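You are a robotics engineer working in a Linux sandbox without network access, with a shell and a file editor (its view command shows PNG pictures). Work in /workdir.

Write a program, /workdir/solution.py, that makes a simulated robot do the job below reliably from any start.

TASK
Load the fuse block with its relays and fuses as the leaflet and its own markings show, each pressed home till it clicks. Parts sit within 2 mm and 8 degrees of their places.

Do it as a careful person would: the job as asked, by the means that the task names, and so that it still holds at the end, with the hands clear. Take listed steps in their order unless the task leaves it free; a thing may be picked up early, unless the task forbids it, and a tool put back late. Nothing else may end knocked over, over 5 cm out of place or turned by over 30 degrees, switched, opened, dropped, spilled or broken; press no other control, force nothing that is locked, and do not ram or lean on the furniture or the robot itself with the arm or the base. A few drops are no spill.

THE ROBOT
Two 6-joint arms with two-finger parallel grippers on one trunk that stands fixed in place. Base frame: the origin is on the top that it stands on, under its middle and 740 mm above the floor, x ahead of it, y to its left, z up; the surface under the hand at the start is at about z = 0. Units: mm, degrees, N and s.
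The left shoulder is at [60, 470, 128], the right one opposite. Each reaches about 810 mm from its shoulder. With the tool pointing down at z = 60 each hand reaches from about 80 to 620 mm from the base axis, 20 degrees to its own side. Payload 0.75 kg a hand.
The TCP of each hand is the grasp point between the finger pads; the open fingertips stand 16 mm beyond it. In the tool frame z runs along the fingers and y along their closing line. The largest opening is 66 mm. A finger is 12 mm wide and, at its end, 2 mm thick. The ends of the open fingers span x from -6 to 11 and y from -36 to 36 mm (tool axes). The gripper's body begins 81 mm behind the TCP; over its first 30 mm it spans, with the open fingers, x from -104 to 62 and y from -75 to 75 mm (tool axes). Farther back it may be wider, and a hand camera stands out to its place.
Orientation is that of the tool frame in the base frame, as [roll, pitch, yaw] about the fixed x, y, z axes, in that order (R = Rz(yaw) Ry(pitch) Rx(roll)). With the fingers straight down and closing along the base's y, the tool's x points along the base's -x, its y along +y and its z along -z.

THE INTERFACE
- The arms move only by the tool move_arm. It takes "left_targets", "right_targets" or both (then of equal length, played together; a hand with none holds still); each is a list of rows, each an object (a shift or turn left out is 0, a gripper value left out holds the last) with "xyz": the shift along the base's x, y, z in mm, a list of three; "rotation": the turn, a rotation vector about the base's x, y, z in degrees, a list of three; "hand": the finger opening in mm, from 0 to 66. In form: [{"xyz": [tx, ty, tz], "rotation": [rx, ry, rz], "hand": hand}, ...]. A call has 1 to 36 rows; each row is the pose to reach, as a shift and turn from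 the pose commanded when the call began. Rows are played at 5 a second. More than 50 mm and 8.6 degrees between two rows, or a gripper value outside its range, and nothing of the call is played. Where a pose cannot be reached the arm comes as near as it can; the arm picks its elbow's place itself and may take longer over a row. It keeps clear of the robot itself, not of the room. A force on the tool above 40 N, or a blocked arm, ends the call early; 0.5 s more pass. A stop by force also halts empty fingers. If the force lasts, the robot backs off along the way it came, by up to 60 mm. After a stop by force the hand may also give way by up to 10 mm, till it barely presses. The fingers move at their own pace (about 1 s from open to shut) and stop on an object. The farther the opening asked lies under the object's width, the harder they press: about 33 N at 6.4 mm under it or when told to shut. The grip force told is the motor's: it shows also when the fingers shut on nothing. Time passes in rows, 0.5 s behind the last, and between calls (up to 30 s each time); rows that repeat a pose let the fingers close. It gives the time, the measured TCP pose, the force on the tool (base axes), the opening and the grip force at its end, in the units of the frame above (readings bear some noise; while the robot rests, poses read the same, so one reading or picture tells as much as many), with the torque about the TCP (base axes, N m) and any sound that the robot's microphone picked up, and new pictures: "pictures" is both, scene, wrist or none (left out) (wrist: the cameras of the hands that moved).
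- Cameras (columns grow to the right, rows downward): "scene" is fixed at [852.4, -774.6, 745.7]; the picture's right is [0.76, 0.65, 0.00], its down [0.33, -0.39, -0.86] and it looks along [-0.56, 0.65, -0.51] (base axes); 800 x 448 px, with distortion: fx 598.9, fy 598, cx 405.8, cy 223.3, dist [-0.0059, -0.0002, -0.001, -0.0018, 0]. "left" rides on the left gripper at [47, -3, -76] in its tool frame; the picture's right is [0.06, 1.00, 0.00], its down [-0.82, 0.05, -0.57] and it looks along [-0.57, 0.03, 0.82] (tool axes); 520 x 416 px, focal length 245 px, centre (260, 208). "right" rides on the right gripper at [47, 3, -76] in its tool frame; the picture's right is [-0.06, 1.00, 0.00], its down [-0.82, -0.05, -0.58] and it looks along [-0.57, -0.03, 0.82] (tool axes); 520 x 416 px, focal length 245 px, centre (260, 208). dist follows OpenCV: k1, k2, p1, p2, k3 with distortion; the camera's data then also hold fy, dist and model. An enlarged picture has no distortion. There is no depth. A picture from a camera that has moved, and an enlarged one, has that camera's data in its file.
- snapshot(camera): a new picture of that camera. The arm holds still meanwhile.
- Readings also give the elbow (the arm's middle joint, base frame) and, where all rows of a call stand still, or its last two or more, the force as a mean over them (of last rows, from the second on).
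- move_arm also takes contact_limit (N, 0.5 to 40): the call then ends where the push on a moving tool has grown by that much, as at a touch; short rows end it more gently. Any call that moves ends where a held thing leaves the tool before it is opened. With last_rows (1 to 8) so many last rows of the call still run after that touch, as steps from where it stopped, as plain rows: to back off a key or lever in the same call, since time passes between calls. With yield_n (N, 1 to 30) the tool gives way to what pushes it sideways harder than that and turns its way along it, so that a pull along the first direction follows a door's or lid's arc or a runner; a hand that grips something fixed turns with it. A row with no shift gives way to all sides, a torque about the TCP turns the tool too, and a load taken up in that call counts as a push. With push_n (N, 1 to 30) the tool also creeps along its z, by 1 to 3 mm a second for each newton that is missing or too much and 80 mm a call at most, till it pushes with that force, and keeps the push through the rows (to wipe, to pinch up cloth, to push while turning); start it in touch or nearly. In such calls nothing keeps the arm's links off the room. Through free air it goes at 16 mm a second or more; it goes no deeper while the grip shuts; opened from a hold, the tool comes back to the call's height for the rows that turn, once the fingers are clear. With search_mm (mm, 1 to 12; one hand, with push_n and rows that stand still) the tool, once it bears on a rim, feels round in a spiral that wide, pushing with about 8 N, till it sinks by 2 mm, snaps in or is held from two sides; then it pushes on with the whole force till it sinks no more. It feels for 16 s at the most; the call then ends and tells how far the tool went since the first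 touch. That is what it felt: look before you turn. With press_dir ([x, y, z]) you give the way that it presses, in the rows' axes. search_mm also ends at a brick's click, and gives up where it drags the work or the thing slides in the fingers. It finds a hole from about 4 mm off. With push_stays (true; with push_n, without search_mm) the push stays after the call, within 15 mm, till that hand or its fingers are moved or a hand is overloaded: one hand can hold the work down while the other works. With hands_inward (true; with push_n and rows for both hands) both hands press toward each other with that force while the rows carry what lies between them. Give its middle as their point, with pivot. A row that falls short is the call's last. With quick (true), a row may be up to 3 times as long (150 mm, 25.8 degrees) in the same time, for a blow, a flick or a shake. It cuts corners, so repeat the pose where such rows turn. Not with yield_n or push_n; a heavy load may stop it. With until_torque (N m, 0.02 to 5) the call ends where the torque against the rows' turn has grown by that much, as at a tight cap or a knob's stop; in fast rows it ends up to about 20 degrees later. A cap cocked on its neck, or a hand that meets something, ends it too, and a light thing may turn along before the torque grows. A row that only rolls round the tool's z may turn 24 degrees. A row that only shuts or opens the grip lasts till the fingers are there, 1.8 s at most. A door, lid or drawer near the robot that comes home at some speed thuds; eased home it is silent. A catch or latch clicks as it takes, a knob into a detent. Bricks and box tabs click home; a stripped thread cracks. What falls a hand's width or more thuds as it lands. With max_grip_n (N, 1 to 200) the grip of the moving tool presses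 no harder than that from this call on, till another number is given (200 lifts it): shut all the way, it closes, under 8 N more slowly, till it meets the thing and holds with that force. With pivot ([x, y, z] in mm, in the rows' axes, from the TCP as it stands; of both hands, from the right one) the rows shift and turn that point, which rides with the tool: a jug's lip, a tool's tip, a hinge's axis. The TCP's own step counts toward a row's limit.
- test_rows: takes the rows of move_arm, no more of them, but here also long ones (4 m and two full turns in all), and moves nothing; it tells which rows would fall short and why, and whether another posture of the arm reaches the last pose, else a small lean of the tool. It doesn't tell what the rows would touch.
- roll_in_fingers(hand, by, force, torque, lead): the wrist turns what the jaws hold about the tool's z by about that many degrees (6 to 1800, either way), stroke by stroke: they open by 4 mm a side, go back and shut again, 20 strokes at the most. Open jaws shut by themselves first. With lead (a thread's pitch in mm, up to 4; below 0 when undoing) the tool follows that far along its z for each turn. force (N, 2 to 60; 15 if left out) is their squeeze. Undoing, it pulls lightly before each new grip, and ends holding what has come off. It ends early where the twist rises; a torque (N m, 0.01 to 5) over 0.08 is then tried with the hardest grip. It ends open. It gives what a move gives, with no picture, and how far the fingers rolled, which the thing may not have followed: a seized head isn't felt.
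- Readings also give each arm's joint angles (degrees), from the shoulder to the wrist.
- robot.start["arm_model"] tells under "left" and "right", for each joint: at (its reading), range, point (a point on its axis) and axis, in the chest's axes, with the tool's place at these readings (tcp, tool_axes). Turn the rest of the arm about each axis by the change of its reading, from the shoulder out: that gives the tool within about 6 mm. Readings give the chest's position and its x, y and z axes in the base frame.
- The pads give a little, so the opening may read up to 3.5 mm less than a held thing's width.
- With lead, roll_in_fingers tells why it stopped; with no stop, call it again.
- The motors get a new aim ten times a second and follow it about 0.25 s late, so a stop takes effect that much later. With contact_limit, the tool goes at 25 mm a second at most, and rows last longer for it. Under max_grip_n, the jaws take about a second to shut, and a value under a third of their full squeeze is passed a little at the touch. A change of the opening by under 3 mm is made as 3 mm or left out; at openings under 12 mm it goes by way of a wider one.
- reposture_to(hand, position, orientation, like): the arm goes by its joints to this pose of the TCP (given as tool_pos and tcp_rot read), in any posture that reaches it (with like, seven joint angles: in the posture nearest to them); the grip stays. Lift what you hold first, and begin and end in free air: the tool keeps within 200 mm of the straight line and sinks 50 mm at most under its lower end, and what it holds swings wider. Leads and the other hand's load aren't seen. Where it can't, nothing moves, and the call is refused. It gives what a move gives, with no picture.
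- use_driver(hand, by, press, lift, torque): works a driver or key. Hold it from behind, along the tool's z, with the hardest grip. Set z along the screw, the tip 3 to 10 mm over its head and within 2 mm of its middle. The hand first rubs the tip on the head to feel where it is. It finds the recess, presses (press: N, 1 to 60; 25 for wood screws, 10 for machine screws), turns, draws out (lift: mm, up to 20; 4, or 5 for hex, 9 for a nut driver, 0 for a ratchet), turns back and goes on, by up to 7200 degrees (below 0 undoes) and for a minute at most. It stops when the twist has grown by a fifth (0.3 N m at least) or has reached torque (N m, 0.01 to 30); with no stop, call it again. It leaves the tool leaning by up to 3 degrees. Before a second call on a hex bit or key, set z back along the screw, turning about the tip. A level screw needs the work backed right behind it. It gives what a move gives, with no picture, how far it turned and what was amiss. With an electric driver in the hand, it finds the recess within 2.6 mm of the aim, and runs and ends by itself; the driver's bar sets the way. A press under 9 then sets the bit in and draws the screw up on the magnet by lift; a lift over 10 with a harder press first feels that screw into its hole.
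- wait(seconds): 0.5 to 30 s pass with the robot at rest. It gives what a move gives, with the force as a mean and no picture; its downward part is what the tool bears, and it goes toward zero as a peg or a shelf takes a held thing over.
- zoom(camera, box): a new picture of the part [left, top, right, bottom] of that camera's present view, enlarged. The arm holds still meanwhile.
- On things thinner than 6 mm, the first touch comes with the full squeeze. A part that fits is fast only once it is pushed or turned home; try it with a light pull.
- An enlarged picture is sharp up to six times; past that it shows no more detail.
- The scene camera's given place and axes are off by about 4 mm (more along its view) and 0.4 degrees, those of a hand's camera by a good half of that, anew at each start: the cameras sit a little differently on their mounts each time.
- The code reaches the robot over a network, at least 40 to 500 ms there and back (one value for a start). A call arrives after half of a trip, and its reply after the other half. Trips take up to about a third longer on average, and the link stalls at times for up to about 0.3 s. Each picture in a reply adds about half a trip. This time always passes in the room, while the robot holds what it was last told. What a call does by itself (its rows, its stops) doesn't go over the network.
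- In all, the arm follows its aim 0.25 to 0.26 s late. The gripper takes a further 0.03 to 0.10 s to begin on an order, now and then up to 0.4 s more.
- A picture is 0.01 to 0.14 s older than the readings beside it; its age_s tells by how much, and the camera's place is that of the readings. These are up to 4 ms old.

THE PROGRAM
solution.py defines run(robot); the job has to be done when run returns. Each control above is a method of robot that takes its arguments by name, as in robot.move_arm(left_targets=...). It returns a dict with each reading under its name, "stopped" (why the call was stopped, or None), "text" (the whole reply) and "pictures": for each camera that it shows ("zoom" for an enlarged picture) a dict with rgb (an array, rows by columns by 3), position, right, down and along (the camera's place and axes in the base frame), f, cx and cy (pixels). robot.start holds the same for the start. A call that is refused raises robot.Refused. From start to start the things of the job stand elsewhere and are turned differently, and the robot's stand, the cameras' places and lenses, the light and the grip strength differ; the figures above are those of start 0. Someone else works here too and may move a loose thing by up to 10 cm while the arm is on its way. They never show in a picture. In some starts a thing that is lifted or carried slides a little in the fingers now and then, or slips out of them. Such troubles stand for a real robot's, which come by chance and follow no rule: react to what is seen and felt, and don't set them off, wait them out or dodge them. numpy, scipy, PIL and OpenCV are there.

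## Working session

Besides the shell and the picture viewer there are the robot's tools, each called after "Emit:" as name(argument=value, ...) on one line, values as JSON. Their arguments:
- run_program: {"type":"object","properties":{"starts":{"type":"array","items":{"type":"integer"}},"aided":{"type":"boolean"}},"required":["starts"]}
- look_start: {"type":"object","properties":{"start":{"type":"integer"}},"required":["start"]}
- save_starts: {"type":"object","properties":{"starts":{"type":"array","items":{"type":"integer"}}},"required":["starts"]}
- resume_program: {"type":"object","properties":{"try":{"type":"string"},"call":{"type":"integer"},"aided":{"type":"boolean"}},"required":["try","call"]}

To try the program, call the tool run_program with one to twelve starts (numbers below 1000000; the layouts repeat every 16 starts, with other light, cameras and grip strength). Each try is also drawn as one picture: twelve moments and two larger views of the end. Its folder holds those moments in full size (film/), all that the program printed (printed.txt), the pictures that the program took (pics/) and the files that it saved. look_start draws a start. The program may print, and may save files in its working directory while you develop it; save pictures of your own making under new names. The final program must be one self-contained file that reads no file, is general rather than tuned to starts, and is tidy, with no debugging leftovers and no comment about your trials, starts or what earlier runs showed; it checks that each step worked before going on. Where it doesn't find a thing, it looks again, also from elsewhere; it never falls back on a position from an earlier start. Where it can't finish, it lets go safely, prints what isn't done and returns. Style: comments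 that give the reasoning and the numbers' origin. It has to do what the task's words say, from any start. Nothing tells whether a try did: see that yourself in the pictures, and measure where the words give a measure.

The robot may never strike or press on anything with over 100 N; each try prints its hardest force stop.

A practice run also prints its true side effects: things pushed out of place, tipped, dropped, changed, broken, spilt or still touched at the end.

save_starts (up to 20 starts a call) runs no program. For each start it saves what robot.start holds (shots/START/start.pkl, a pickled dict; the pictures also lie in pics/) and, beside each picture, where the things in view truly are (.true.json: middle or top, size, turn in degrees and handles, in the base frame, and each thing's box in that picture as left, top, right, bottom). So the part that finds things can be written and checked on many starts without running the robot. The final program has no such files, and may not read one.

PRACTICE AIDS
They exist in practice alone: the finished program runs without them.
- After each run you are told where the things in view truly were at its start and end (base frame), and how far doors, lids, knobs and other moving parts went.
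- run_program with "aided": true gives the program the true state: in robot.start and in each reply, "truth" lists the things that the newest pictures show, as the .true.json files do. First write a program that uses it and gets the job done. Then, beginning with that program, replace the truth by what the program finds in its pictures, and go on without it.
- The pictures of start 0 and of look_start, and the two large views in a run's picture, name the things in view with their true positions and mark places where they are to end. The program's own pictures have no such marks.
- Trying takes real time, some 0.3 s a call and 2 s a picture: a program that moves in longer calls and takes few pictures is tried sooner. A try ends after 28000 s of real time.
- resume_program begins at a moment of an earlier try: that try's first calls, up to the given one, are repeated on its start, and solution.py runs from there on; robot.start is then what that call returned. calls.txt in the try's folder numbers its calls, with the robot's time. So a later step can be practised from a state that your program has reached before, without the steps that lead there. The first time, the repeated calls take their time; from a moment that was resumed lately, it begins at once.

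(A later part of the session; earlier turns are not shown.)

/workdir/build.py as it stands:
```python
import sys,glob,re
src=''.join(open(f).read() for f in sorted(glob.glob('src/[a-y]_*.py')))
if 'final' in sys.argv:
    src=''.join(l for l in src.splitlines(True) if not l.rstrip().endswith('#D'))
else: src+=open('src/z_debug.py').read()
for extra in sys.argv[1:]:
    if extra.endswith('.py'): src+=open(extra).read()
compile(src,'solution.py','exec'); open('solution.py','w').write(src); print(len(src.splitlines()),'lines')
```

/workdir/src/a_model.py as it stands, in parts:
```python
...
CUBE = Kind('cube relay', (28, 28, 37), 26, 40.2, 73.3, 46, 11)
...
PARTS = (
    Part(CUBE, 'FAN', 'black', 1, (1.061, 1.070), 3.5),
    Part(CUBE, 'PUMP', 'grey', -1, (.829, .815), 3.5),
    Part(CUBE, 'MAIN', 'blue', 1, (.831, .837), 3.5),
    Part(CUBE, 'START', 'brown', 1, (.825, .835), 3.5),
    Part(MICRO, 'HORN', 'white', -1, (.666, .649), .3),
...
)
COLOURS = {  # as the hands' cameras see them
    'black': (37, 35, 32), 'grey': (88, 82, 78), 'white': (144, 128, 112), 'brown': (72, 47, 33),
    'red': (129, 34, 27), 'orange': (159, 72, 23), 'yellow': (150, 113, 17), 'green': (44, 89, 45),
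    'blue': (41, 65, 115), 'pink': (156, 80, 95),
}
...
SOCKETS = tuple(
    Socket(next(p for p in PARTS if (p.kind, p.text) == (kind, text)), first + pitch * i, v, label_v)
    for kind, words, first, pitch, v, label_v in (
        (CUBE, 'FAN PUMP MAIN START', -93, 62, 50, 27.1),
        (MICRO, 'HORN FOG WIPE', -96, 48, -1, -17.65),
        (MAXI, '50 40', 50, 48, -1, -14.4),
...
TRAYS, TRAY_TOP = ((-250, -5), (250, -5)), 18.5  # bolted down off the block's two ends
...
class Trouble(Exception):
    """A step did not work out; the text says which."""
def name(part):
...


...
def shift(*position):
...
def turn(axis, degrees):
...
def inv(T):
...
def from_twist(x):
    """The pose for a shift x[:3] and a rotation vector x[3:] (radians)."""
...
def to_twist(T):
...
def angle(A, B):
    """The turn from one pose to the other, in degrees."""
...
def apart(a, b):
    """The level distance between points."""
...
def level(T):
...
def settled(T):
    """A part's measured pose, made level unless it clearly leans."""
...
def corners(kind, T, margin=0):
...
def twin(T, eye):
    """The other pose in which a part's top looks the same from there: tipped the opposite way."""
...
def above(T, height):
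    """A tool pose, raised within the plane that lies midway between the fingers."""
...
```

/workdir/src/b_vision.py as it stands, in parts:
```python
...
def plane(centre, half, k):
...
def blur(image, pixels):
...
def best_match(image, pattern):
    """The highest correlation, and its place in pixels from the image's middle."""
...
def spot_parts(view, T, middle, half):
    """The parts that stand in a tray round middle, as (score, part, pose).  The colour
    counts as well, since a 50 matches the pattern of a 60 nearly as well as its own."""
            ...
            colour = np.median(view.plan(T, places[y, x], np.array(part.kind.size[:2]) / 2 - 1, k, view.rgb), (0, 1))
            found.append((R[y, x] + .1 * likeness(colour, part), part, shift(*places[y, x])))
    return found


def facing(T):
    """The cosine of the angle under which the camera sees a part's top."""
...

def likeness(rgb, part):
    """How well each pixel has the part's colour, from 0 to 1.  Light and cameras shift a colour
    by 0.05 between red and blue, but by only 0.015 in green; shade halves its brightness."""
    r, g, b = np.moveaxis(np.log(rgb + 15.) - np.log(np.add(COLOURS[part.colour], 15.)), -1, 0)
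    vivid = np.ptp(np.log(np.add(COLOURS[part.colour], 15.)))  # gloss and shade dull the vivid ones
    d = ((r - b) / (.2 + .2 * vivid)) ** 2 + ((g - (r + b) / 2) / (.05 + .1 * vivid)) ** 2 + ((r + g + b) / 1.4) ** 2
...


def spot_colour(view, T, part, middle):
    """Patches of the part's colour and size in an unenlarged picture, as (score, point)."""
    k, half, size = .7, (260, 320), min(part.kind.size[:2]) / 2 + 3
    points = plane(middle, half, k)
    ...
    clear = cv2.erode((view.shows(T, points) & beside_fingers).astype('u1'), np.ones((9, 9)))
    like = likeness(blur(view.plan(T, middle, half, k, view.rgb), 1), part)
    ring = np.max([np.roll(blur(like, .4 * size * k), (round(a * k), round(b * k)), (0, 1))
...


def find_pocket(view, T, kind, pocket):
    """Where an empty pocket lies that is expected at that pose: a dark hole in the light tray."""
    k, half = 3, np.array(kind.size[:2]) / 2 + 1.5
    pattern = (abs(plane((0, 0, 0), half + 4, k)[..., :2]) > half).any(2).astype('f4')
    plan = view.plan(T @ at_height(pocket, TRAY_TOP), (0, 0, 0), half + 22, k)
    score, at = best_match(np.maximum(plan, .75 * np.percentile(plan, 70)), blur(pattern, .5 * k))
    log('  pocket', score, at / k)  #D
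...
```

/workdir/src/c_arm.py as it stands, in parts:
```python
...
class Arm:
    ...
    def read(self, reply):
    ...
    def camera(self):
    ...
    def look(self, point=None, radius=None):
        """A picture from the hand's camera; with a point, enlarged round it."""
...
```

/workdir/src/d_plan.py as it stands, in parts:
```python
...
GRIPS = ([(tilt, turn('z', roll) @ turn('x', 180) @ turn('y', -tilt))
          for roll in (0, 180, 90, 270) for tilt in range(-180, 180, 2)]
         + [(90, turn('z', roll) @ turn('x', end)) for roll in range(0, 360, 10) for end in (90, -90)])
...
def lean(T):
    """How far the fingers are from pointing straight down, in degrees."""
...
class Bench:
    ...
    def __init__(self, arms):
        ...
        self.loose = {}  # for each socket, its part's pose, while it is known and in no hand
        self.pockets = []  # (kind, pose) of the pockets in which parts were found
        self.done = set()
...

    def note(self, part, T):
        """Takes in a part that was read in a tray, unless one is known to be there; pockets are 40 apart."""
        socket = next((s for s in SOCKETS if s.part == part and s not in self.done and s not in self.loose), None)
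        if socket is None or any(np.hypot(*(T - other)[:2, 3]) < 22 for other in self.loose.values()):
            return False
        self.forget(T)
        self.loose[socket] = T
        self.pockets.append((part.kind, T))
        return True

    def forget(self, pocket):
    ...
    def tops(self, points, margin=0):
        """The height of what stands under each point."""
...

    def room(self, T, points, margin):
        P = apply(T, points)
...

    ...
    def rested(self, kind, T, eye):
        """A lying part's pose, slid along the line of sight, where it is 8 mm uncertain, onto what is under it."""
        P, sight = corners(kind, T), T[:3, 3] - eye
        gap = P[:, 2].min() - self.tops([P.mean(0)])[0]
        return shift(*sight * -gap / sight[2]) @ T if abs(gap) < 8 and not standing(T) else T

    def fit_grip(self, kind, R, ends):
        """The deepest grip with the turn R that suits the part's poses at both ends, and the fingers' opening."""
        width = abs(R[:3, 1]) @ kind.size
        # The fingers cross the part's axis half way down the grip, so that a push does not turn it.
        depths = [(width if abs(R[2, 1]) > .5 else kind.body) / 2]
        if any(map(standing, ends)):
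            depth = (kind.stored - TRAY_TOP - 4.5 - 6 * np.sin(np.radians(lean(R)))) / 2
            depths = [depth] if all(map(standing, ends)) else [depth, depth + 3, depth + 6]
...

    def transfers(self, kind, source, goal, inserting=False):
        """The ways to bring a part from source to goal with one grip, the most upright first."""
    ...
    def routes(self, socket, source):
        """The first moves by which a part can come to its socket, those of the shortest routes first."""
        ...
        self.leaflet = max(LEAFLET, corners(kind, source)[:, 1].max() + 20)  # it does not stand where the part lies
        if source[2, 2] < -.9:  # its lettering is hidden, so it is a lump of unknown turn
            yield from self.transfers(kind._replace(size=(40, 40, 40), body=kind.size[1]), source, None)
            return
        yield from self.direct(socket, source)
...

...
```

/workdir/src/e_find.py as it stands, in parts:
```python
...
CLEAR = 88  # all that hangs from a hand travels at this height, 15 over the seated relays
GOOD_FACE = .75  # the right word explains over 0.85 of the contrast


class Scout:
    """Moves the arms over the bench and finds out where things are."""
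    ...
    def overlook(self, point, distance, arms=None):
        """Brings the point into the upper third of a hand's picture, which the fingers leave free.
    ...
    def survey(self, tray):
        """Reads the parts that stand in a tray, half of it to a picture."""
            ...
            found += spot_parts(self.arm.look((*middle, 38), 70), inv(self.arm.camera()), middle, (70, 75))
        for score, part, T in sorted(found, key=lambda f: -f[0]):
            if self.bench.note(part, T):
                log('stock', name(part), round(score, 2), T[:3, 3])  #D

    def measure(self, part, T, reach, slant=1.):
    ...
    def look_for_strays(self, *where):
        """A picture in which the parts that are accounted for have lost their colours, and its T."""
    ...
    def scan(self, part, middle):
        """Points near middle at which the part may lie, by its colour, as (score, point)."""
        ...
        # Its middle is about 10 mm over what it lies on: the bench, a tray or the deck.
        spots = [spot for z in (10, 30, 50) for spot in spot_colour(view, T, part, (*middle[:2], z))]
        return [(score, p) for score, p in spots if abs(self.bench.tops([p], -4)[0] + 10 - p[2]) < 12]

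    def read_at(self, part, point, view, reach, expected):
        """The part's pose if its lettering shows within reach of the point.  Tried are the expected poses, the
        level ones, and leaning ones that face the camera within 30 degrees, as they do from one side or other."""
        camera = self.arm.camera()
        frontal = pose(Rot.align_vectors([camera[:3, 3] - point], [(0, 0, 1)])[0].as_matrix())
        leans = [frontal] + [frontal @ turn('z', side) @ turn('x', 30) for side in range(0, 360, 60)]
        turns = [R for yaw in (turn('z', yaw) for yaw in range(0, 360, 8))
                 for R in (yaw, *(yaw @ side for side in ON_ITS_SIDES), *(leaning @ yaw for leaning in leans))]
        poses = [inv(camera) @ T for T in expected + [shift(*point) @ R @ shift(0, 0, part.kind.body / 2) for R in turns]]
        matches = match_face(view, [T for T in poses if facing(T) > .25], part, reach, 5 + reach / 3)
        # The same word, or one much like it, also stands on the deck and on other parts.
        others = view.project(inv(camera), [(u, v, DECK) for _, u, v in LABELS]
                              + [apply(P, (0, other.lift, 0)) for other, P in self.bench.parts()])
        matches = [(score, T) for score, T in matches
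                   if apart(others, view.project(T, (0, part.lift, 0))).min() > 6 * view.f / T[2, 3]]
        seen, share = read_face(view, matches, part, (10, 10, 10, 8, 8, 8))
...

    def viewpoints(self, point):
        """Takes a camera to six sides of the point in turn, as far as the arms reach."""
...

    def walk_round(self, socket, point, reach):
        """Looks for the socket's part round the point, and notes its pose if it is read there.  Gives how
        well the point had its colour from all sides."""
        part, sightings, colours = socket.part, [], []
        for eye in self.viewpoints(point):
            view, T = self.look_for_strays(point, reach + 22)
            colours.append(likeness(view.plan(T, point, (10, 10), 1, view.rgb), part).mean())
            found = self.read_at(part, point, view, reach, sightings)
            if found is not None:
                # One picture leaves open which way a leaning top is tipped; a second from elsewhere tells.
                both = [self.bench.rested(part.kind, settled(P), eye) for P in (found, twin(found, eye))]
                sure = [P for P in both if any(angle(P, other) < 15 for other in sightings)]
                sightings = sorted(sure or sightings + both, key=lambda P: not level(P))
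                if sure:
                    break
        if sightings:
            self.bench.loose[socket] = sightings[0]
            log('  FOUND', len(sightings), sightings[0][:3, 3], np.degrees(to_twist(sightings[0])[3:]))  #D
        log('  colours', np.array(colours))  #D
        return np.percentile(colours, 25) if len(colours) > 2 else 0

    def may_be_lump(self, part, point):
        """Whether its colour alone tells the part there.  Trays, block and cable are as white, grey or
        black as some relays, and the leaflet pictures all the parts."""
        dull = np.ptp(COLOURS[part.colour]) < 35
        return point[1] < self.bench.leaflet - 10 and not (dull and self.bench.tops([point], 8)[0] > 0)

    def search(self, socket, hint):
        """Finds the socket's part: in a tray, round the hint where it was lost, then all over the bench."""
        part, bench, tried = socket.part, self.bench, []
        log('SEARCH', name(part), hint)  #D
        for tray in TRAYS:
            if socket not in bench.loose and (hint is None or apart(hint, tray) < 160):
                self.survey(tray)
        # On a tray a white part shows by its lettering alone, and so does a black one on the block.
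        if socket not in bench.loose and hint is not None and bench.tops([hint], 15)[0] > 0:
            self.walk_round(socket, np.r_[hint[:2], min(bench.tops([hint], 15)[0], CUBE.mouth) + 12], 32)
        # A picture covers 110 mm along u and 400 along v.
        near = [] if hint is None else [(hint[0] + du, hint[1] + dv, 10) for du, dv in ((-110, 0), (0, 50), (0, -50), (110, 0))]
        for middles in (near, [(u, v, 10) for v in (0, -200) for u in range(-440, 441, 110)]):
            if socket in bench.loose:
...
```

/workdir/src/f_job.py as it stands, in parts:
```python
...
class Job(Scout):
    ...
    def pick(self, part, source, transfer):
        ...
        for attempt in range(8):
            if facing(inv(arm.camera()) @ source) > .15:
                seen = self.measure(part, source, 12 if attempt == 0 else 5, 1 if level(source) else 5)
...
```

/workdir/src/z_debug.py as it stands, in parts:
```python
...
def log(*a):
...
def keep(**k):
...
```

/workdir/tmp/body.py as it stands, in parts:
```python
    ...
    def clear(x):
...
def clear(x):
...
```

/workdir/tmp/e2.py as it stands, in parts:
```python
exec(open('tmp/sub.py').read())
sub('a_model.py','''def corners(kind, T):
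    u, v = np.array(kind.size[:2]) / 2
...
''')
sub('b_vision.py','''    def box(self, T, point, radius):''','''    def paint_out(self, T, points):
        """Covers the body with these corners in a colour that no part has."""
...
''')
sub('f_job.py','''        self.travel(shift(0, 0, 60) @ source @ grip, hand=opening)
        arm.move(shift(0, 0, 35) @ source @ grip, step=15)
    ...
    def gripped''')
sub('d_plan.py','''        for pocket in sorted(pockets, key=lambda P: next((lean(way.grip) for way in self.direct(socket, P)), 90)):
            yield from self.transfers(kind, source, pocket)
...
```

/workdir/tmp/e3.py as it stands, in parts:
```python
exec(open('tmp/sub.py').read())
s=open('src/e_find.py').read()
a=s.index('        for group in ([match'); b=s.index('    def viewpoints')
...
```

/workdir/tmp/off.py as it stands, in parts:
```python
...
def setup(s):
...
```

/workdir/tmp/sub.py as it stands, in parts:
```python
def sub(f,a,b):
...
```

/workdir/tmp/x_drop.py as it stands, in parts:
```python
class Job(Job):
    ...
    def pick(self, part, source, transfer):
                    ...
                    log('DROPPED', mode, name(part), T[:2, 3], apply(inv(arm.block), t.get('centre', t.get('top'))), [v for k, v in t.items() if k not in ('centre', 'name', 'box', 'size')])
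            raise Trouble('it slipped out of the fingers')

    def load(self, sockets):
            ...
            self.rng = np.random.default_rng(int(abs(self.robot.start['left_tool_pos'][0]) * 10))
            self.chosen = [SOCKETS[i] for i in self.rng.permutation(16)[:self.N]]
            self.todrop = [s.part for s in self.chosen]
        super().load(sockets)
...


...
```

View /workdir/tmp/a.png

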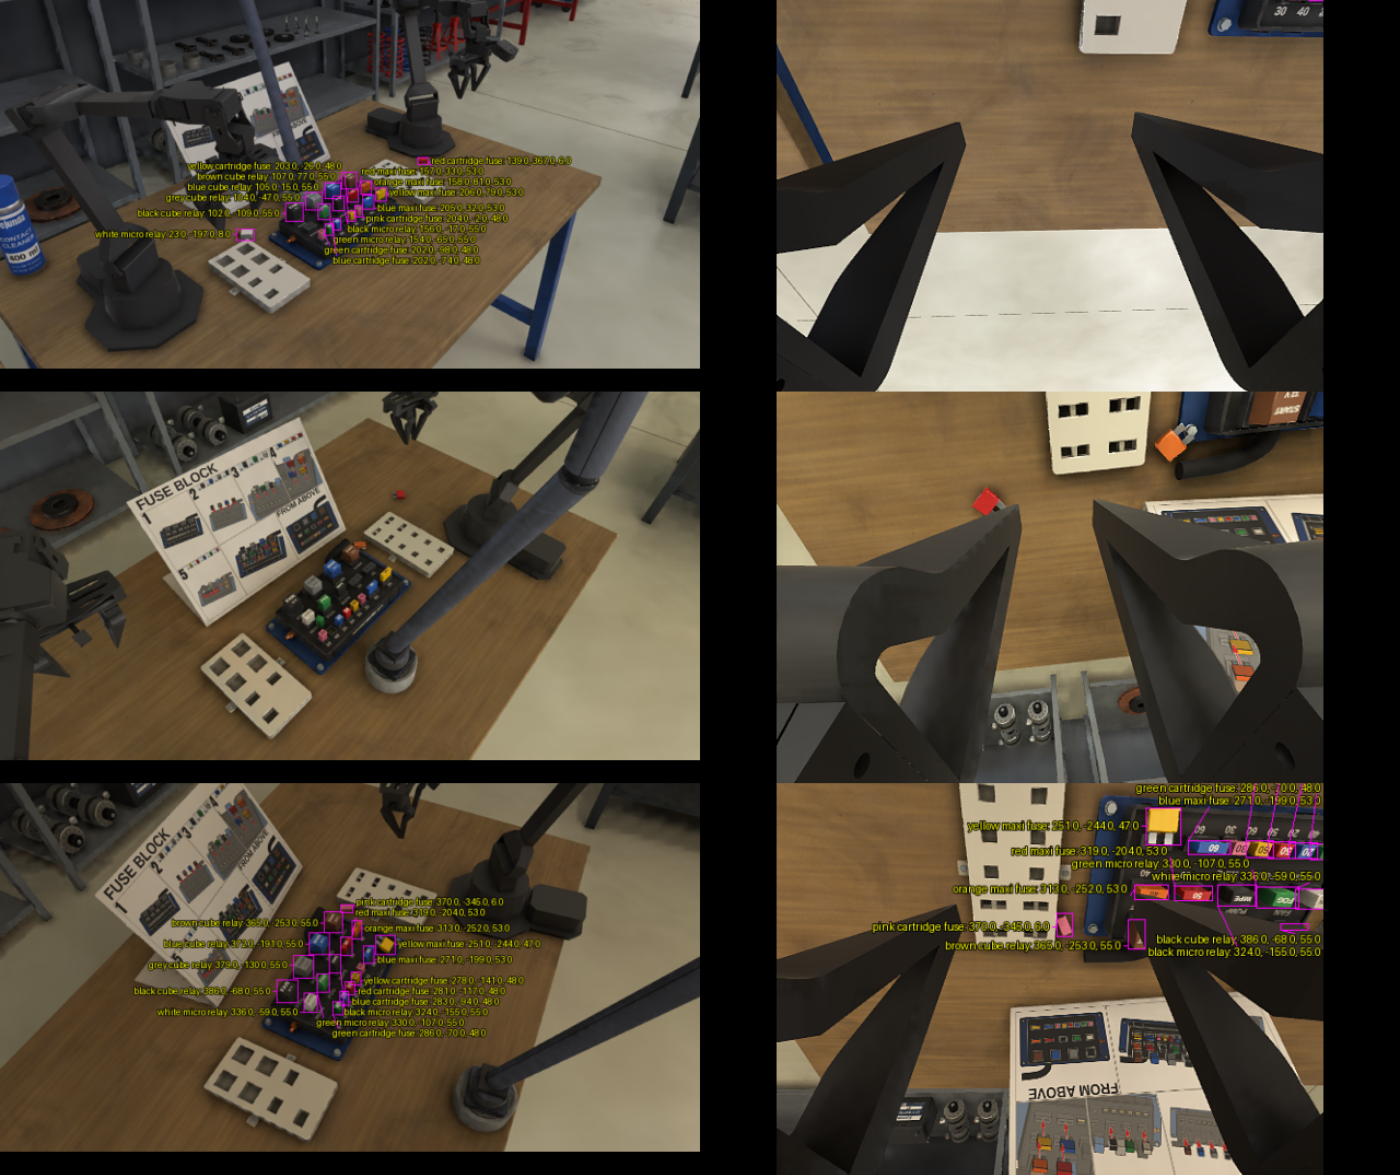

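```bash
cd /workdir && python tmp/rec.py runs/031_start0 294 420 | cut -c1-170 | head -24; echo; python tmp/rec.py runs/031_start2 682 740 | cut -c1-170 | head -14;  echo; python tmp/rec.py runs/031_start2 1925 2200 | grep -v "read\|colours\|spots\|no deck" | cut -c1-130 | head -40
```

```text
294 DROPPED B white micro relay HORN [-99.75 -0.99] [-186.77 126.29 8.11] [135.0, 90, [0.0, 16.0]]
294 TROUBLE it slipped out of the fingers
296 SEARCH white micro relay HORN [-99.6 -0.53 124.04]
     read none [-99.6 -0.53 58. ] x 1
307 no deck 5
     read none [-99.6 -0.53 58. ] x 1
310 no deck 1
     read none [-99.6 -0.53 58. ] x 1
313 no deck 0
     read none [-99.6 -0.53 58. ] x 2
322 colours [0.11 0.22 0.23 0.36 0.15]
335 spots [(0.20, ([-231.03, 20.9 , 30. ])), (0.20, ([130.4 , 83.75, 30. ])), (0.19, ([-123.88, 95.18, 10. ])), (0.18, ([-229.6 , 68.04, 30. ])), (0.18, (
     read none [-231.03 20.9 30. ] x 6
350 colours [0.57 0.57 0.52 0.31 0.42 0.53]
     read none [130.4 83.75 30. ] x 1
362 no deck 9
     read none [130.4 83.75 30. ] x 1
365 no deck 0
     read none [130.4 83.75 30. ] x 1
366 colours [0.03 0.04 0.08]
     read none [-123.88 95.18 10. ] x 2
380 no deck 0
     read none [-123.88 95.18 10. ] x 1
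381 colours [0. 0.37 0.44]

682 DROPPED A orange maxi fuse 40 [227.42 69.79] [166.61 87.48 11.7 ] [47.0, 113, [0.0, 21.0]]
682 TROUBLE it slipped out of the fingers
684 SEARCH orange maxi fuse 40 [228.08 68.53 127.12]
689 read at [228.08 68.53 30.5 ] 0.53 [238.52 36.74 10.12] [91.93 57.51 75.59]
     read none [228.08 68.53 30.5 ] x 3
695 colours [0.02 0.02 0.02 0.01]
706 spots [(0.45, ([179.51, 84.25, 10. ])), (0.43, ([203.8 , 81.39, 30. ])), (0.40, ([185.23, 84.25, 10. ])), (0.35, ([163.8 , 92.82, 10. ])), (0.28, ([16
     read none [179.51 84.25 10. ] x 4
714 colours [0.72 0.48 0.36 0.34]
     read none [203.8 81.39 30. ] x 3
725 read at [203.8 81.39 30. ] 0.62 [218.64 76.39 24.21] [-5.31 10.28 24.02]
725 colours [0.53 0.11 0.03 0.02]
730 no deck 0
     read none [163.8 92.82 10. ] x 1

1931 FOUND 1 [144.95 -34.39 31. ] [11.93 -89.42 11.93]
1933 == red maxi fuse 50 right lean 10.0 goal [392.58 112.58 14.5 0.61 -1.48 0.61]
1936 TROUBLE it is not where it was seen
1938 SEARCH red maxi fuse 50 [156.93 -31.12 71.97]
1956 FOUND 1 [167.71 -6.48 11.5 ] [71.68 65.41 65.41]
1958 == red maxi fuse 50 right lean 16.0 goal [407.42 112.58 4.5 1.48 0.61 0.61]
1969 ! stopped in row 7 (right hand): the force on the tool changed by as much as was asked; the commanded pose now lies on the ro
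     test other x 1
1983 == red maxi fuse 50 right lean 40.0 goal [223.33 41.67 36.1 0. 0. 0. ]
1994 TROUBLE the fingers did not close on it
1996 SEARCH red maxi fuse 50 [409.97 109.9 13.17]
2019 FOUND 1 [167.82 0.8 11.5 ] [70.75 66.94 66.94]
2021 == red maxi fuse 50 right lean 16.0 goal [407.42 112.58 4.5 1.48 0.61 0.61]
     test other x 1
2040 == red maxi fuse 50 right lean 40.0 goal [223.33 41.67 36.1 0. 0. 0. ]
2051 ! stopped in row 3 (right hand): the held thing left the tool [reset] [] [0.2 0.1 -3.1] 0.0
2052 TROUBLE it slipped out of the fingers
2054 SEARCH red maxi fuse 50 [412.62 112.49 27.64]
2084 FOUND 1 [165.2 -36.04 30.5 ] [69.55 -69.11 69.55]
     test other x 1
2086 == red maxi fuse 50 right lean 44.0 goal [50. -1. 69.3 0. 0. 0. ]
2096 TROUBLE the fingers did not close on it
2098 SEARCH red maxi fuse 50 [164.78 -33.03 31.23]
2121 FOUND 1 [161. -40.23 31.73] [69.28 -69.28 69.28]
2121 SEARCH orange maxi fuse 40 None
```

```bash
cd /workdir && head -30 tmp/off2.py; python tmp/pics.py runs/031_start0 323 336 4
```

```text
exec(open('tmp/off.py').read().split("if __name__")[0])
def sim(job,tag):
    b=job.bench; t0=time.time(); arm=job.arms[0]; out=[]
    for kind in STEPS:
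        waiting=[x for x in SOCKETS if x.part.kind==kind]
        while waiting:
            so=b.next_of(waiting,arm); waiting.remove(so); src=b.loose.pop(so)
            tr=next(b.routes(so,src),None)
            if tr and tr.goal is not None and not in_socket(so,tr.goal): out.append(f'[via {tr.arm.side[0]}{tilt(src@tr.grip)} {tr.goal[:2,3]}]'); tr=next(b.transfers(kind,tr.goal,seat(so),True),None)
            if tr: arm=tr.arm
            out.append(f'{so.part.text}:'+(f'{tr.arm.side[0]}{tilt(tr.grip)}'+('' if abs(tr.opening-kind.size[1]-20)<.1 else f'o{tr.opening-kind.size[1]:.0f}') if tr else 'NONE')); b.done.add(so)
    print(tag,' '.join(out),round(time.time()-t0,1),flush=True)
for x,y,yaw in [(324,-160,-97),(338,-161,-95),(339,-108,-92),(339,-121,-88),(350,-110,-85),(350,-140,-90),(350,-170,-98),(355,-100,-97),(350,-165,-84),(170,-90,-84),(170,-90,-97),(140,40,95),(140,-40,84),(230,-80,-82),(340,150,-90)]:
    job=setup(5)
    for a in job.arms: a.block=shift(x,y,0)@turn('z',yaw)
    sim(job,(x,y,yaw))
```

View /workdir/tmp/a.png

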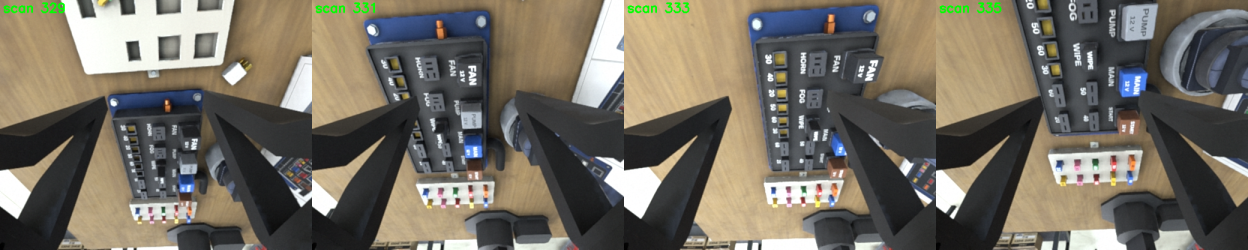

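```bash
cd /workdir && cat > tmp/e4.py <<'EOF'
exec(open('tmp/sub.py').read())
sub('a_model.py',"COLOURS = {  # as the hands' cameras see them","COLOURS = {  # as the hands' cameras see them in middling light")
sub('b_vision.py','''as (score, part, pose).  The colour''','''as (score, part, pose, colour).  The colour''')
sub('b_vision.py','''likeness(colour, part), part, shift(*places[y, x])))''','''likeness(colour, COLOURS[part.colour]), part, shift(*places[y, x]), colour))''')
sub('b_vision.py','''def likeness(rgb, part):
    """How well each pixel has the part's colour,''','''def likeness(rgb, colour):
    """How well each pixel has the colour,''')
sub('b_vision.py','''    r, g, b = np.moveaxis(np.log(rgb + 15.) - np.log(np.add(COLOURS[part.colour], 15.)), -1, 0)
    vivid = np.ptp(np.log(np.add(COLOURS[part.colour], 15.)))  #''','''    wanted = np.log(np.add(colour, 15.))
    r, g, b = np.moveaxis(np.log(rgb + 15.) - wanted, -1, 0)
    vivid = np.ptp(wanted)  #''')
sub('b_vision.py','''def spot_colour(view, T, part, middle):
    """Patches of the part's colour and size''','''def spot_colour(view, T, kind, colour, middle):
    """Patches of this colour and of this kind's size''')
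sub('b_vision.py','''(260, 320), min(part.kind.size[:2])''','''(260, 320), min(kind.size[:2])''')
sub('b_vision.py','''view.rgb), 1), part)''','''view.rgb), 1), colour)''')
sub('b_vision.py','''def find_pocket(view, T, kind, pocket):''','''def rectangle(half, k):
    """A light rectangle in a dark border 4 mm wide."""
    return blur((abs(plane((0, 0, 0), half + 4, k)[..., :2]) < half).all(2).astype('f4'), .5 * k)


def match_outline(view, T, kind, colour, floor):
    """Fits a lying or upturned body to the patch of this colour near the point on the floor, seen from
    above.  Gives the correlation and one of the poses that have this outline."""
    k, found = 2, []
    for R in (turn('x', 180), turn('x', 90), turn('y', 90)):
        half = abs(R[:3, :3]) @ (*kind.size[:2], kind.body) / 2
        for yaw in range(0, 180, 5):
            P = shift(*floor) @ shift(0, 0, 2 * half[2]) @ turn('z', yaw)
            plan = likeness(blur(view.plan(T @ P, (0, 0, 0), half[:2] + 28, k, view.rgb), 1), colour)
            # The grain keeps a faint patch from correlating as well as a plain one.
            grain = np.random.default_rng(0).normal(0, .12, plan.shape).astype('f4')
            score, at = best_match(plan + grain, rectangle(half[:2], k))
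            found.append((score, P @ shift(*at / k, -half[2]) @ R @ shift(0, 0, kind.body / 2)))
    return max(found, key=lambda f: f[0])


def find_pocket(view, T, kind, pocket):''')
sub('b_vision.py','''    pattern = (abs(plane((0, 0, 0), half + 4, k)[..., :2]) > half).any(2).astype('f4')
''','')
sub('b_vision.py','''np.percentile(plan, 70)), blur(pattern, .5 * k))''','''np.percentile(plan, 70)), -rectangle(half, k))''')
sub('d_plan.py','''        self.pockets = []''','''        self.unread = set()  # the sockets whose parts were last found by their outline alone
        self.colours = {part: COLOURS[part.colour] for part in PARTS}  # until they are seen in this light
        self.pockets = []''')
sub('d_plan.py','def note(self, part, T):','def note(self, part, T, colour):')
sub('d_plan.py','''        self.loose[socket] = T
''','''        self.loose[socket], self.colours[part] = T, colour
''')
sub('d_plan.py','''    def room(self, T''','''    def floor(self, point, margin=0):
        """The height of what a part at this point lies on; none lies on the leaflet."""
        return self.tops([point], margin)[0] if point[1] + margin < self.leaflet else 0

    def room(self, T''')
sub('d_plan.py','self.tops([P.mean(0)])[0]','self.floor(P.mean(0))')
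sub('d_plan.py','''        if source[2, 2] < -.9:  # its lettering is hidden, so it is a lump of unknown turn
            yield from self.transfers(kind._replace(size=(40, 40, 40), body=kind.size[1]), source, None)
''','''        if socket in self.unread:  # its blades may be at either end
            yield from self.transfers(kind._replace(size=(*kind.size[:2], 2 * kind.size[2] - kind.body)), source, None)
''')
sub('e_find.py','''        for score, part, T in sorted(found, key=lambda f: -f[0]):
            if self.bench.note(part, T):
                log('stock', name(part), round(score, 2), T[:3, 3])  #D
''','''        for score, part, T, colour in sorted(found, key=lambda f: -f[0]):
            known = len(self.bench.loose)  #D
            self.bench.note(part, T, colour)
            if len(self.bench.loose) > known: log('stock', name(part), round(score, 2), T[:3, 3], colour)  #D
''')
sub('d_plan.py','''for other in self.loose.values()):
            return False
''','''for other in self.loose.values()):
            return
''')
sub('d_plan.py','''        self.pockets.append((part.kind, T))
        return True
''','''        self.pockets.append((part.kind, T))
''')
sub('e_find.py','''        spots = [spot for z in (10, 30, 50) for spot in spot_colour(view, T, part, (*middle[:2], z))]
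        return [(score, p) for score, p in spots if abs(self.bench.tops([p], -4)[0] + 10 - p[2]) < 12]
''','''        spots = [spot for z in (10, 30, 50)
                 for spot in spot_colour(view, T, part.kind, self.bench.colours[part], (*middle[:2], z))]
        return [(score, p) for score, p in spots if abs(self.bench.floor(p, -4) + 10 - p[2]) < 12]

    def outline(self, part, point):
        """How well a patch near the point has the part's colour and outline, and a pose that fits it."""
        if not self.overlook(point, 170):
            return 0, None
        view, T = self.look_for_strays(point, 50)
        for _ in range(2):  # what it lies on is known only once its place is
            score, P = match_outline(view, T, part.kind, self.bench.colours[part], (*point[:2], self.bench.floor(point)))
            point = corners(part.kind, P).mean(0)
        log('  outline', round(score, 2), point, np.degrees(to_twist(P)[3:]))  #D
        keep(kind='outline', part=name(part), view=view, camera=self.arm.camera(), P=P, score=score, colour=self.bench.colours[part])  #D
        # Trays, pockets and cable are as white, grey or black as some relays.
        dull = np.ptp(COLOURS[part.colour]) < 35
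        return 0 if dull and self.bench.floor(point) > 10 else score, P
''')
s=open('src/e_find.py').read()
a=s.index('    def walk_round(')
s=s[:a]+'''    def walk_round(self, socket, point, reach):
        """Looks for the socket's part round the point, and notes its pose if it is read there."""
        part, sightings = socket.part, []
        for eye in self.viewpoints(point):
            found = self.read_at(part, point, reach, sightings)
            if found is not None:
                # One picture leaves open which way a leaning top is tipped; a second from elsewhere tells.
                both = [self.bench.rested(part.kind, settled(P), eye) for P in (found, twin(found, eye))]
                sure = [P for P in both if any(angle(P, other) < 15 for other in sightings)]
                sightings = sorted(sure or sightings + both, key=lambda P: not level(P))
                self.bench.loose[socket] = sightings[0]
                if sure:
                    break
        if sightings: log('  FOUND', len(sightings), sightings[0][:3, 3], np.degrees(to_twist(sightings[0])[3:]))  #D

    def search_by_colour(self, socket, middles):
        """Follows up the six likeliest patches that show round these points."""
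        part, tried = socket.part, []
        for _, point in sorted((spot for middle in middles for spot in self.scan(part, middle)), key=lambda s: -s[0]):
            if socket not in self.bench.loose and len(tried) < 6 and all(apart(point, p) > 20 for p in tried):
                log('  spot', _, point)  #D
                score, P = self.outline(part, point)
                tried.append(corners(part.kind, P).mean(0) if score > .5 else point)
                self.walk_round(socket, tried[-1], 14)
                if socket not in self.bench.loose and score > GOOD_OUTLINE:  # it hides its lettering
                    self.bench.loose[socket] = P
                    self.bench.unread.add(socket)

    def search(self, socket, hint):
        """Finds the socket's part: in a tray, round the hint where it was lost, then all over the bench."""
        bench = self.bench
        log('SEARCH', name(socket.part), hint)  #D
        bench.unread.discard(socket)
        for tray in TRAYS:
            if socket not in bench.loose and (hint is None or apart(hint, tray) < 160):
                self.survey(tray)
        # On a tray a white part shows by its lettering alone, and so does a black one on the block.
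        if socket not in bench.loose and hint is not None and bench.floor(hint, 15) > 0:
            self.walk_round(socket, np.r_[hint[:2], min(bench.floor(hint, 15), CUBE.mouth) + 12], 32)
        # A picture covers 110 mm along u and 400 along v, and a part may bounce by 160.
        if socket not in bench.loose and hint is not None:
            self.search_by_colour(socket, np.r_[hint[:2], 10] + [(-110, 0, 0), (0, 50, 0), (0, -50, 0), (110, 0, 0)])
        if socket not in bench.loose:
            self.search_by_colour(socket, [(u, v, 10) for v in (0, -200) for u in range(-440, 441, 110)])
        if socket not in bench.loose:
            raise Trouble('it was not found')
'''
open('src/e_find.py','w').write(s)
sub('e_find.py','def read_at(self, part, point, view, reach, expected):','def read_at(self, part, point, reach, expected):')
sub('e_find.py','''        camera = self.arm.camera()
        frontal''','''        view, camera = self.arm.look(point, reach + 22), self.arm.camera()
        frontal''')
sub('e_find.py','''of the contrast

''','''of the contrast
GOOD_OUTLINE = .7  # a part correlates with its own outline by 0.8 or so

''')
sub('f_job.py','''            if facing(inv(arm.camera()) @ source) > .15:''','''            if goal is not None and facing(inv(arm.camera()) @ source) > .15:''')
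EOF
python tmp/e4.py && python build.py && cat tmp/off.py | head -24 && cat > tmp/t2.py <<'EOF'
exec(open('tmp/off.py').read().split("if __name__")[0])
job=setup(5); b=job.bench
for s in SOCKETS: b.done.add(s)
b.loose.clear(); so=SOCKETS[-1]; b.done.remove(so)
src=from_twist(np.r_[189,50,6,np.radians([88,21,21])]); print(corners(so.part.kind,src).round())
print(next(b.routes(so,src),None), [(t.arm.side,round(lean(src@t.grip)),t.opening) for t in b.transfers(so.part.kind,src,None)][:5])
for tl,R in GRIPS:
    if lean(src@R)<3: print(tl,b.fit_grip(so.part.kind,R,[src]))
EOF
python tmp/t2.py
```

```text
1644 lines
import json,pickle,glob,sys,time
exec(''.join(open(f).read() for f in sorted(glob.glob('src/[a-y]_*.py')))+open('src/z_debug.py').read())
POCK={('cube relay','FAN'):(-277,20),('cube relay','PUMP'):(-277,70),('cube relay','MAIN'):(-223,20),('cube relay','START'):(-223,70),('micro relay','HORN'):(-223,-30),('micro relay','WIPE'):(-277,-30),('micro relay','FOG'):(-277,-80),
 ('maxi fuse','50'):(223,35),('maxi fuse','40'):(223,75),('maxi fuse','20'):(277,35),('maxi fuse','60'):(277,75),('cartridge fuse','30'):(223,-45),('cartridge fuse','40'):(223,-5),('cartridge fuse','20'):(223,-85),('cartridge fuse','50'):(277,-5),('cartridge fuse','60'):(277,-85)}
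class Fake:
    def __init__(s,st): s.start=st
def setup(s):
    th={}
    for f in glob.glob(f'shots/{s}/pics/*.true.json'):
        for t in json.load(open(f))['things']: th[t['name']]=t
    fan=th['black cube relay']; B=shift(*fan['centre'][:2],0)@turn('z',fan['yaw'])@shift(277,-20,0)
    job=Job(Fake(pickle.load(open(f'shots/{s}/start.pkl','rb'))))
    for a in job.arms: a.block=B
    for p in PARTS: job.bench.note(p,shift(*POCK[p.kind.name,p.text],p.kind.stored))
    job.bench.note(PARTS[12],shift(277,-45,37.1))
    return job
def tilt(T): return round(-np.degrees(np.arcsin(T[2,0])))
if __name__=='__main__':
  for s in map(int,sys.argv[1:]) if sys.argv[1:] else range(16):
    job=setup(s); b=job.bench; t0=time.time(); arm=job.arms[0]; out=[]
    for kind in STEPS:
        waiting=[x for x in SOCKETS if x.part.kind==kind]
        while waiting:
            so=b.next_of(waiting,arm); waiting.remove(so); src=b.loose.pop(so)Traceback (most recent call last):
  File "/workdir/tmp/t2.py", line 2, in <module>
    job=setup(5); b=job.bench
  File "<string>", line 14, in setup
TypeError: Bench.note() missing 1 required positional argument: 'colour'
```

```bash
cd /workdir && sed -i 's/p.kind.stored))/p.kind.stored),COLOURS[p.colour])/; s/shift(277,-45,37.1))/shift(277,-45,37.1),COLOURS["pink"])/' tmp/off.py && python tmp/t2.py | cut -c1-200 | head -40
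```

```text
[[183.  47.   0.]
 [171.  71.  -0.]
 [183.  47.  12.]
 [171.  71.  12.]
 [195.  53.  -0.]
 [183.  77.  -0.]
 [195.  53.  12.]
 [183.  77.  12.]]
None []
88 None
90 None
92 None
-92 None
-90 None
-88 None
90 None
90 None
```

```bash
cd /workdir && cat > tmp/e5.py <<'EOF'
exec(open('tmp/sub.py').read())
sub('d_plan.py','''        # The fingers cross the part's axis half way down the grip, so that a push does not turn it.
        depths = [(width if abs(R[2, 1]) > .5 else kind.body) / 2]
        if any(map(standing, ends)):
''','''        depths = [width / 2] if abs(R[2, 1]) > .5 else kind.body * np.array([.5, .25, .75, .1, .9])
        if any(map(standing, ends)):
            # The fingers cross the part's axis half way down the grip, so that a push does not turn it.
''')
EOF
python tmp/e5.py; python tmp/t2.py | cut -c1-200 | sed -n 9,20p; python build.py tmp/x_drop.py; sed -i "s/            raise Trouble('it slipped out of the fingers')/                    break\n            else: log('DROPPED', mode, name(part), T[:2, 3])\n            raise Trouble('it slipped out of the fingers')/" tmp/x_drop.py; python - <<'EOF'
s=open('tmp/x_drop.py').read()
s=s.replace("""            self.chosen = [SOCKETS[i] for i in self.rng.permutation(16)[:self.N]]
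""","""            self.chosen = list({s.part.colour: s for s in [SOCKETS[i] for i in self.rng.permutation(16)[:self.N]]}.values())
""")
open('tmp/x_drop.py','w').write(s)
EOF
python build.py tmp/x_drop.py
```

```text
Transfer(arm=<__main__.Arm object at 0x7f3860c0de50>, grip=array([[  0.  ,  -1.  ,  -0.  ,   0.  ],
       [ -0.21,   0.  ,  -0.98,  14.82],
       [  0.98,   0.  ,  -0.21, -21.15],
       [  0.  ,   0.  ,   0.  ,   1.  ]]), opening=np.float64(26.000000000000007), goal=array([[  0.71,  -0.  ,   0.71, 409.55],
       [  0.71,   0.  ,  -0.71,  50.45],
       [  0.  ,   1.  ,   0.  ,   6.  ],
       [  0.  ,   0.  ,   0.  ,   1.  ]])) [('right', 12, np.float64(26.000000000000007)), ('right', 14, np.float64(26.000000000000007)), ('right', 16, np.float64(26.000000000000007)), ('right', 18, n
88 (array([[  0.  ,   1.  ,  -0.  ,   0.  ],
       [  0.03,  -0.  ,  -1.  ,  13.79],
       [ -1.  ,   0.  ,  -0.03, -23.82],
       [  0.  ,   0.  ,   0.  ,   1.  ]]), np.float64(26.000000000000007))
90 (array([[  0.  ,   1.  ,  -0.  ,   0.  ],
1685 lines
1687 lines
```

Emit:
run_program(starts=[0,2,5,4], aided=true)

```text
start 0: the program ran to its end; ended at 5296 s after 2091 calls; force stops 0; side effects: none; picture: runs/032_start0/film.png
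truly, at the start (base frame, mm): black cube relay middle [127.0, -294.0, 22.0], turned 89.0 degrees; grey cube relay middle [77.0, -292.0, 22.0], turned 89.0 degrees; blue cube relay middle [128.0, -240.0, 22.0], turned 89.0 degrees; brown cube relay middle [78.0, -238.0, 22.0], turned 89.0 degrees; white micro relay middle [178.0, -241.0, 22.0], turned 89.0 degrees; green micro relay middle [227.0, -296.0, 22.0], turned 89.0 degrees; black micro relay middle [177.0, -295.0, 22.0], turned 89.0 degrees; red maxi fuse middle [124.0, 207.0, 20.0], turned 89.0 degrees; orange maxi fuse middle [84.0, 208.0, 20.0], turned 89.0 degrees; yellow maxi fuse middle [125.0, 261.0, 20.0], turned 89.0 degrees; blue maxi fuse middle [85.0, 262.0, 20.0], turned 89.0 degrees; pink cartridge fuse middle [204.0, 205.0, 24.0], turned 89.0 degrees; green cartridge fuse middle [164.0, 206.0, 24.0], turned 89.0 degrees; blue cartridge fuse middle [244.0, 204.0, 24.0], turned 89.0 degrees; red cartridge fuse middle [165.0, 260.0, 24.0], turned 89.0 degrees; yellow cartridge fuse middle [245.0, 258.0, 24.0], turned 89.0 degrees
truly, at the end (base frame, mm): black cube relay middle [102.0, -109.0, 55.0], turned 89.0 degrees; grey cube relay middle [104.0, -47.0, 55.0], turned 89.0 degrees; blue cube relay middle [105.0, 15.0, 55.0], turned 89.0 degrees; brown cube relay middle [107.0, 77.0, 55.0], turned 89.0 degrees; white micro relay middle [114.0, -189.0, 8.0], turned -85.0 degrees; green micro relay middle [174.0, -382.0, 19.0], turned -107.0 degrees; black micro relay middle [156.0, -17.0, 55.0], turned 88.0 degrees; red maxi fuse middle [157.0, 33.0, 53.0], turned 89.0 degrees; orange maxi fuse middle [158.0, 81.0, 53.0], turned 89.0 degrees; yellow maxi fuse middle [125.0, 308.0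, 22.0], turned -89.0 degrees; blue maxi fuse middle [205.0, 32.0, 53.0], turned 89.0 degrees; pink cartridge fuse middle [201.0, -122.0, 48.0], turned 89.0 degrees; green cartridge fuse middle [202.0, -98.0, 48.0], turned 89.0 degrees; blue cartridge fuse middle [203.0, -74.0, 47.0], turned 88.0 degrees; red cartridge fuse middle [203.0, -50.0, 48.0], turned 88.0 degrees; yellow cartridge fuse middle [203.0, -26.0, 48.0], turned 88.0 degrees
OUTCOME [('white micro relay HORN', False), ('green micro relay FOG', False), ('yellow maxi fuse 20', False)]

start 2: the program ran to its end; ended at 2131 s after 1092 calls; force stops 0; side effects: none; picture: runs/032_start2/film.png
truly, at the start (base frame, mm): black cube relay middle [202.0, 227.0, 22.0], turned -89.0 degrees; grey cube relay middle [252.0, 228.0, 22.0], turned -89.0 degrees; blue cube relay middle [203.0, 173.0, 22.0], turned -89.0 degrees; brown cube relay middle [253.0, 174.0, 22.0], turned -89.0 degrees; white micro relay middle [153.0, 172.0, 22.0], turned -89.0 degrees; green micro relay middle [102.0, 226.0, 22.0], turned -89.0 degrees; black micro relay middle [152.0, 226.0, 22.0], turned -89.0 degrees; red maxi fuse middle [224.0, -273.0, 20.0], turned -89.0 degrees; orange maxi fuse middle [264.0, -272.0, 20.0], turned -89.0 degrees; yellow maxi fuse middle [225.0, -327.0, 20.0], turned -89.0 degrees; blue maxi fuse middle [265.0, -326.0, 20.0], turned -89.0 degrees; pink cartridge fuse middle [144.0, -274.0, 24.0], turned -89.0 degrees; green cartridge fuse middle [184.0, -273.0, 24.0], turned -89.0 degrees; blue cartridge fuse middle [104.0, -274.0, 24.0], turned -89.0 degrees; red cartridge fuse middle [185.0, -327.0, 24.0], turned -89.0 degrees; yellow cartridge fuse middle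 [105.0, -328.0, 24.0], turned -89.0 degrees
truly, at the end (base frame, mm): black cube relay middle [234.0, 44.0, 55.0], turned -89.0 degrees; grey cube relay middle [234.0, -19.0, 55.0], turned -89.0 degrees; blue cube relay middle [235.0, -80.0, 55.0], turned -89.0 degrees; brown cube relay middle [236.0, -142.0, 55.0], turned -89.0 degrees; white micro relay middle [183.0, 46.0, 55.0], turned -89.0 degrees; green micro relay middle [183.0, -2.0, 55.0], turned -90.0 degrees; black micro relay middle [184.0, -50.0, 55.0], turned -89.0 degrees; red maxi fuse middle [185.0, -100.0, 53.0], turned -89.0 degrees; orange maxi fuse middle [185.0, -148.0, 53.0], turned -89.0 degrees; yellow maxi fuse middle [137.0, -149.0, 53.0], turned -89.0 degrees; blue maxi fuse middle [137.0, -101.0, 53.0], turned -89.0 degrees; pink cartridge fuse middle [136.0, -67.0, 48.0], turned -89.0 degrees; green cartridge fuse middle [135.0, 29.0, 48.0], turned -90.0 degrees; blue cartridge fuse middle [135.0, 5.0, 48.0], turned -89.0 degrees; red cartridge fuse middle [135.0, -19.0, 48.0], turned -89.0 degrees; yellow cartridge fuse middle [136.0, -43.0, 48.0], turned -89.0 degrees
OUTCOME []

start 5: the program ran to its end; ended at 3547 s after 1641 calls; force stops 1, the hardest at 44 N; side effects: none; picture: runs/032_start5/film.png
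truly, at the start (base frame, mm): black cube relay middle [379.0, 118.0, 22.0], turned -97.0 degrees; grey cube relay middle [428.0, 112.0, 22.0], turned -97.0 degrees; blue cube relay middle [372.0, 64.0, 22.0], turned -97.0 degrees; brown cube relay middle [422.0, 58.0, 22.0], turned -97.0 degrees; white micro relay middle [323.0, 70.0, 22.0], turned -97.0 degrees; green micro relay middle [279.0, 129.0, 22.0], turned -97.0 degrees; black micro relay middle [329.0, 124.0, 22.0], turned -97.0 degrees; red maxi fuse middle [336.0, -380.0, 20.0], turned -97.0 degrees; orange maxi fuse middle [375.0, -385.0, 20.0], turned -97.0 degrees; yellow maxi fuse middle [329.0, -434.0, 20.0], turned -97.0 degrees; blue maxi fuse middle [369.0, -439.0, 20.0], turned -97.0 degrees; pink cartridge fuse middle [256.0, -371.0, 24.0], turned -97.0 degrees; green cartridge fuse middle [296.0, -376.0, 24.0], turned -97.0 degrees; blue cartridge fuse middle [216.0, -367.0, 24.0], turned -97.0 degrees; red cartridge fuse middle [290.0, -429.0, 24.0], turned -97.0 degrees; yellow cartridge fuse middle [210.0, -420.0, 24.0], turned -97.0 degrees
truly, at the end (base frame, mm): black cube relay middle [386.0, -68.0, 55.0], turned -97.0 degrees; grey cube relay middle [379.0, -130.0, 55.0], turned -97.0 degrees; blue cube relay middle [371.0, -192.0, 55.0], turned -97.0 degrees; brown cube relay middle [364.0, -254.0, 55.0], turned -97.0 degrees; white micro relay middle [336.0, -59.0, 55.0], turned -96.0 degrees; green micro relay middle [330.0, -107.0, 55.0], turned -96.0 degrees; black micro relay middle [325.0, -154.0, 55.0], turned -96.0 degrees; red maxi fuse middle [319.0, -204.0, 53.0], turned -97.0 degrees; orange maxi fuse middle [313.0, -252.0, 53.0], turned -97.0 degrees; yellow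 maxi fuse middle [266.0, -246.0, 53.0], turned -97.0 degrees; blue maxi fuse middle [271.0, -199.0, 53.0], turned -97.0 degrees; pink cartridge fuse middle [275.0, -164.0, 48.0], turned -97.0 degrees; green cartridge fuse middle [286.0, -70.0, 48.0], turned -97.0 degrees; blue cartridge fuse middle [283.0, -94.0, 48.0], turned -96.0 degrees; red cartridge fuse middle [281.0, -117.0, 48.0], turned -97.0 degrees; yellow cartridge fuse middle [278.0, -141.0, 48.0], turned -97.0 degrees
OUTCOME []

start 4: the program ran to its end; ended at 6680 s after 2473 calls; force stops 0; side effects: none; picture: runs/032_start4/film.png
truly, at the start (base frame, mm): black cube relay middle [205.0, 229.0, 22.0], turned -83.0 degrees; grey cube relay middle [255.0, 234.0, 22.0], turned -83.0 degrees; blue cube relay middle [211.0, 175.0, 22.0], turned -83.0 degrees; brown cube relay middle [261.0, 181.0, 22.0], turned -83.0 degrees; white micro relay middle [162.0, 169.0, 22.0], turned -83.0 degrees; green micro relay middle [106.0, 217.0, 22.0], turned -83.0 degrees; black micro relay middle [155.0, 223.0, 22.0], turned -83.0 degrees; red maxi fuse middle [277.0, -267.0, 20.0], turned -83.0 degrees; orange maxi fuse middle [317.0, -262.0, 20.0], turned -83.0 degrees; yellow maxi fuse middle [283.0, -320.0, 20.0], turned -83.0 degrees; blue maxi fuse middle [323.0, -316.0, 20.0], turned -83.0 degrees; pink cartridge fuse middle [197.0, -276.0, 24.0], turned -83.0 degrees; green cartridge fuse middle [237.0, -271.0, 24.0], turned -83.0 degrees; blue cartridge fuse middle [158.0, -280.0, 24.0], turned -83.0 degrees; red cartridge fuse middle [243.0, -325.0, 24.0], turned -83.0 degrees; yellow cartridge fuse middle [164.0, -334.0, 24.0], turned -83.0 degrees
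truly, at the end (base frame, mm): black cube relay middle [255.0, 49.0, 55.0], turned -84.0 degrees; grey cube relay middle [262.0, -13.0, 55.0], turned -83.0 degrees; blue cube relay middle [269.0, -74.0, 55.0], turned -84.0 degrees; brown cube relay middle [276.0, -135.0, 55.0], turned -84.0 degrees; white micro relay middle [204.0, 46.0, 55.0], turned -83.0 degrees; green micro relay middle [209.0, -2.0, 55.0], turned -84.0 degrees; black micro relay middle [214.0, -49.0, 55.0], turned -83.0 degrees; red maxi fuse middle [220.0, -99.0, 53.0], turned -83.0 degrees; orange maxi fuse middle [226.0, -146.0, 53.0], turned -83.0 degrees; yellow maxi fuse middle [178.0, -152.0, 53.0], turned -83.0 degrees; blue maxi fuse middle [173.0, -104.0, 53.0], turned -83.0 degrees; pink cartridge fuse middle [169.0, -71.0, 48.0], turned -84.0 degrees; green cartridge fuse middle [158.0, 24.0, 48.0], turned -83.0 degrees; blue cartridge fuse middle [191.0, -235.0, 6.0], turned -66.0 degrees; red cartridge fuse middle [168.0, -18.0, 51.0], turned -54.0 degrees; yellow cartridge fuse middle [166.0, -47.0, 48.0], turned -83.0 degrees
OUTCOME [('blue cartridge fuse 20', False), ('red cartridge fuse 50', False)]
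```

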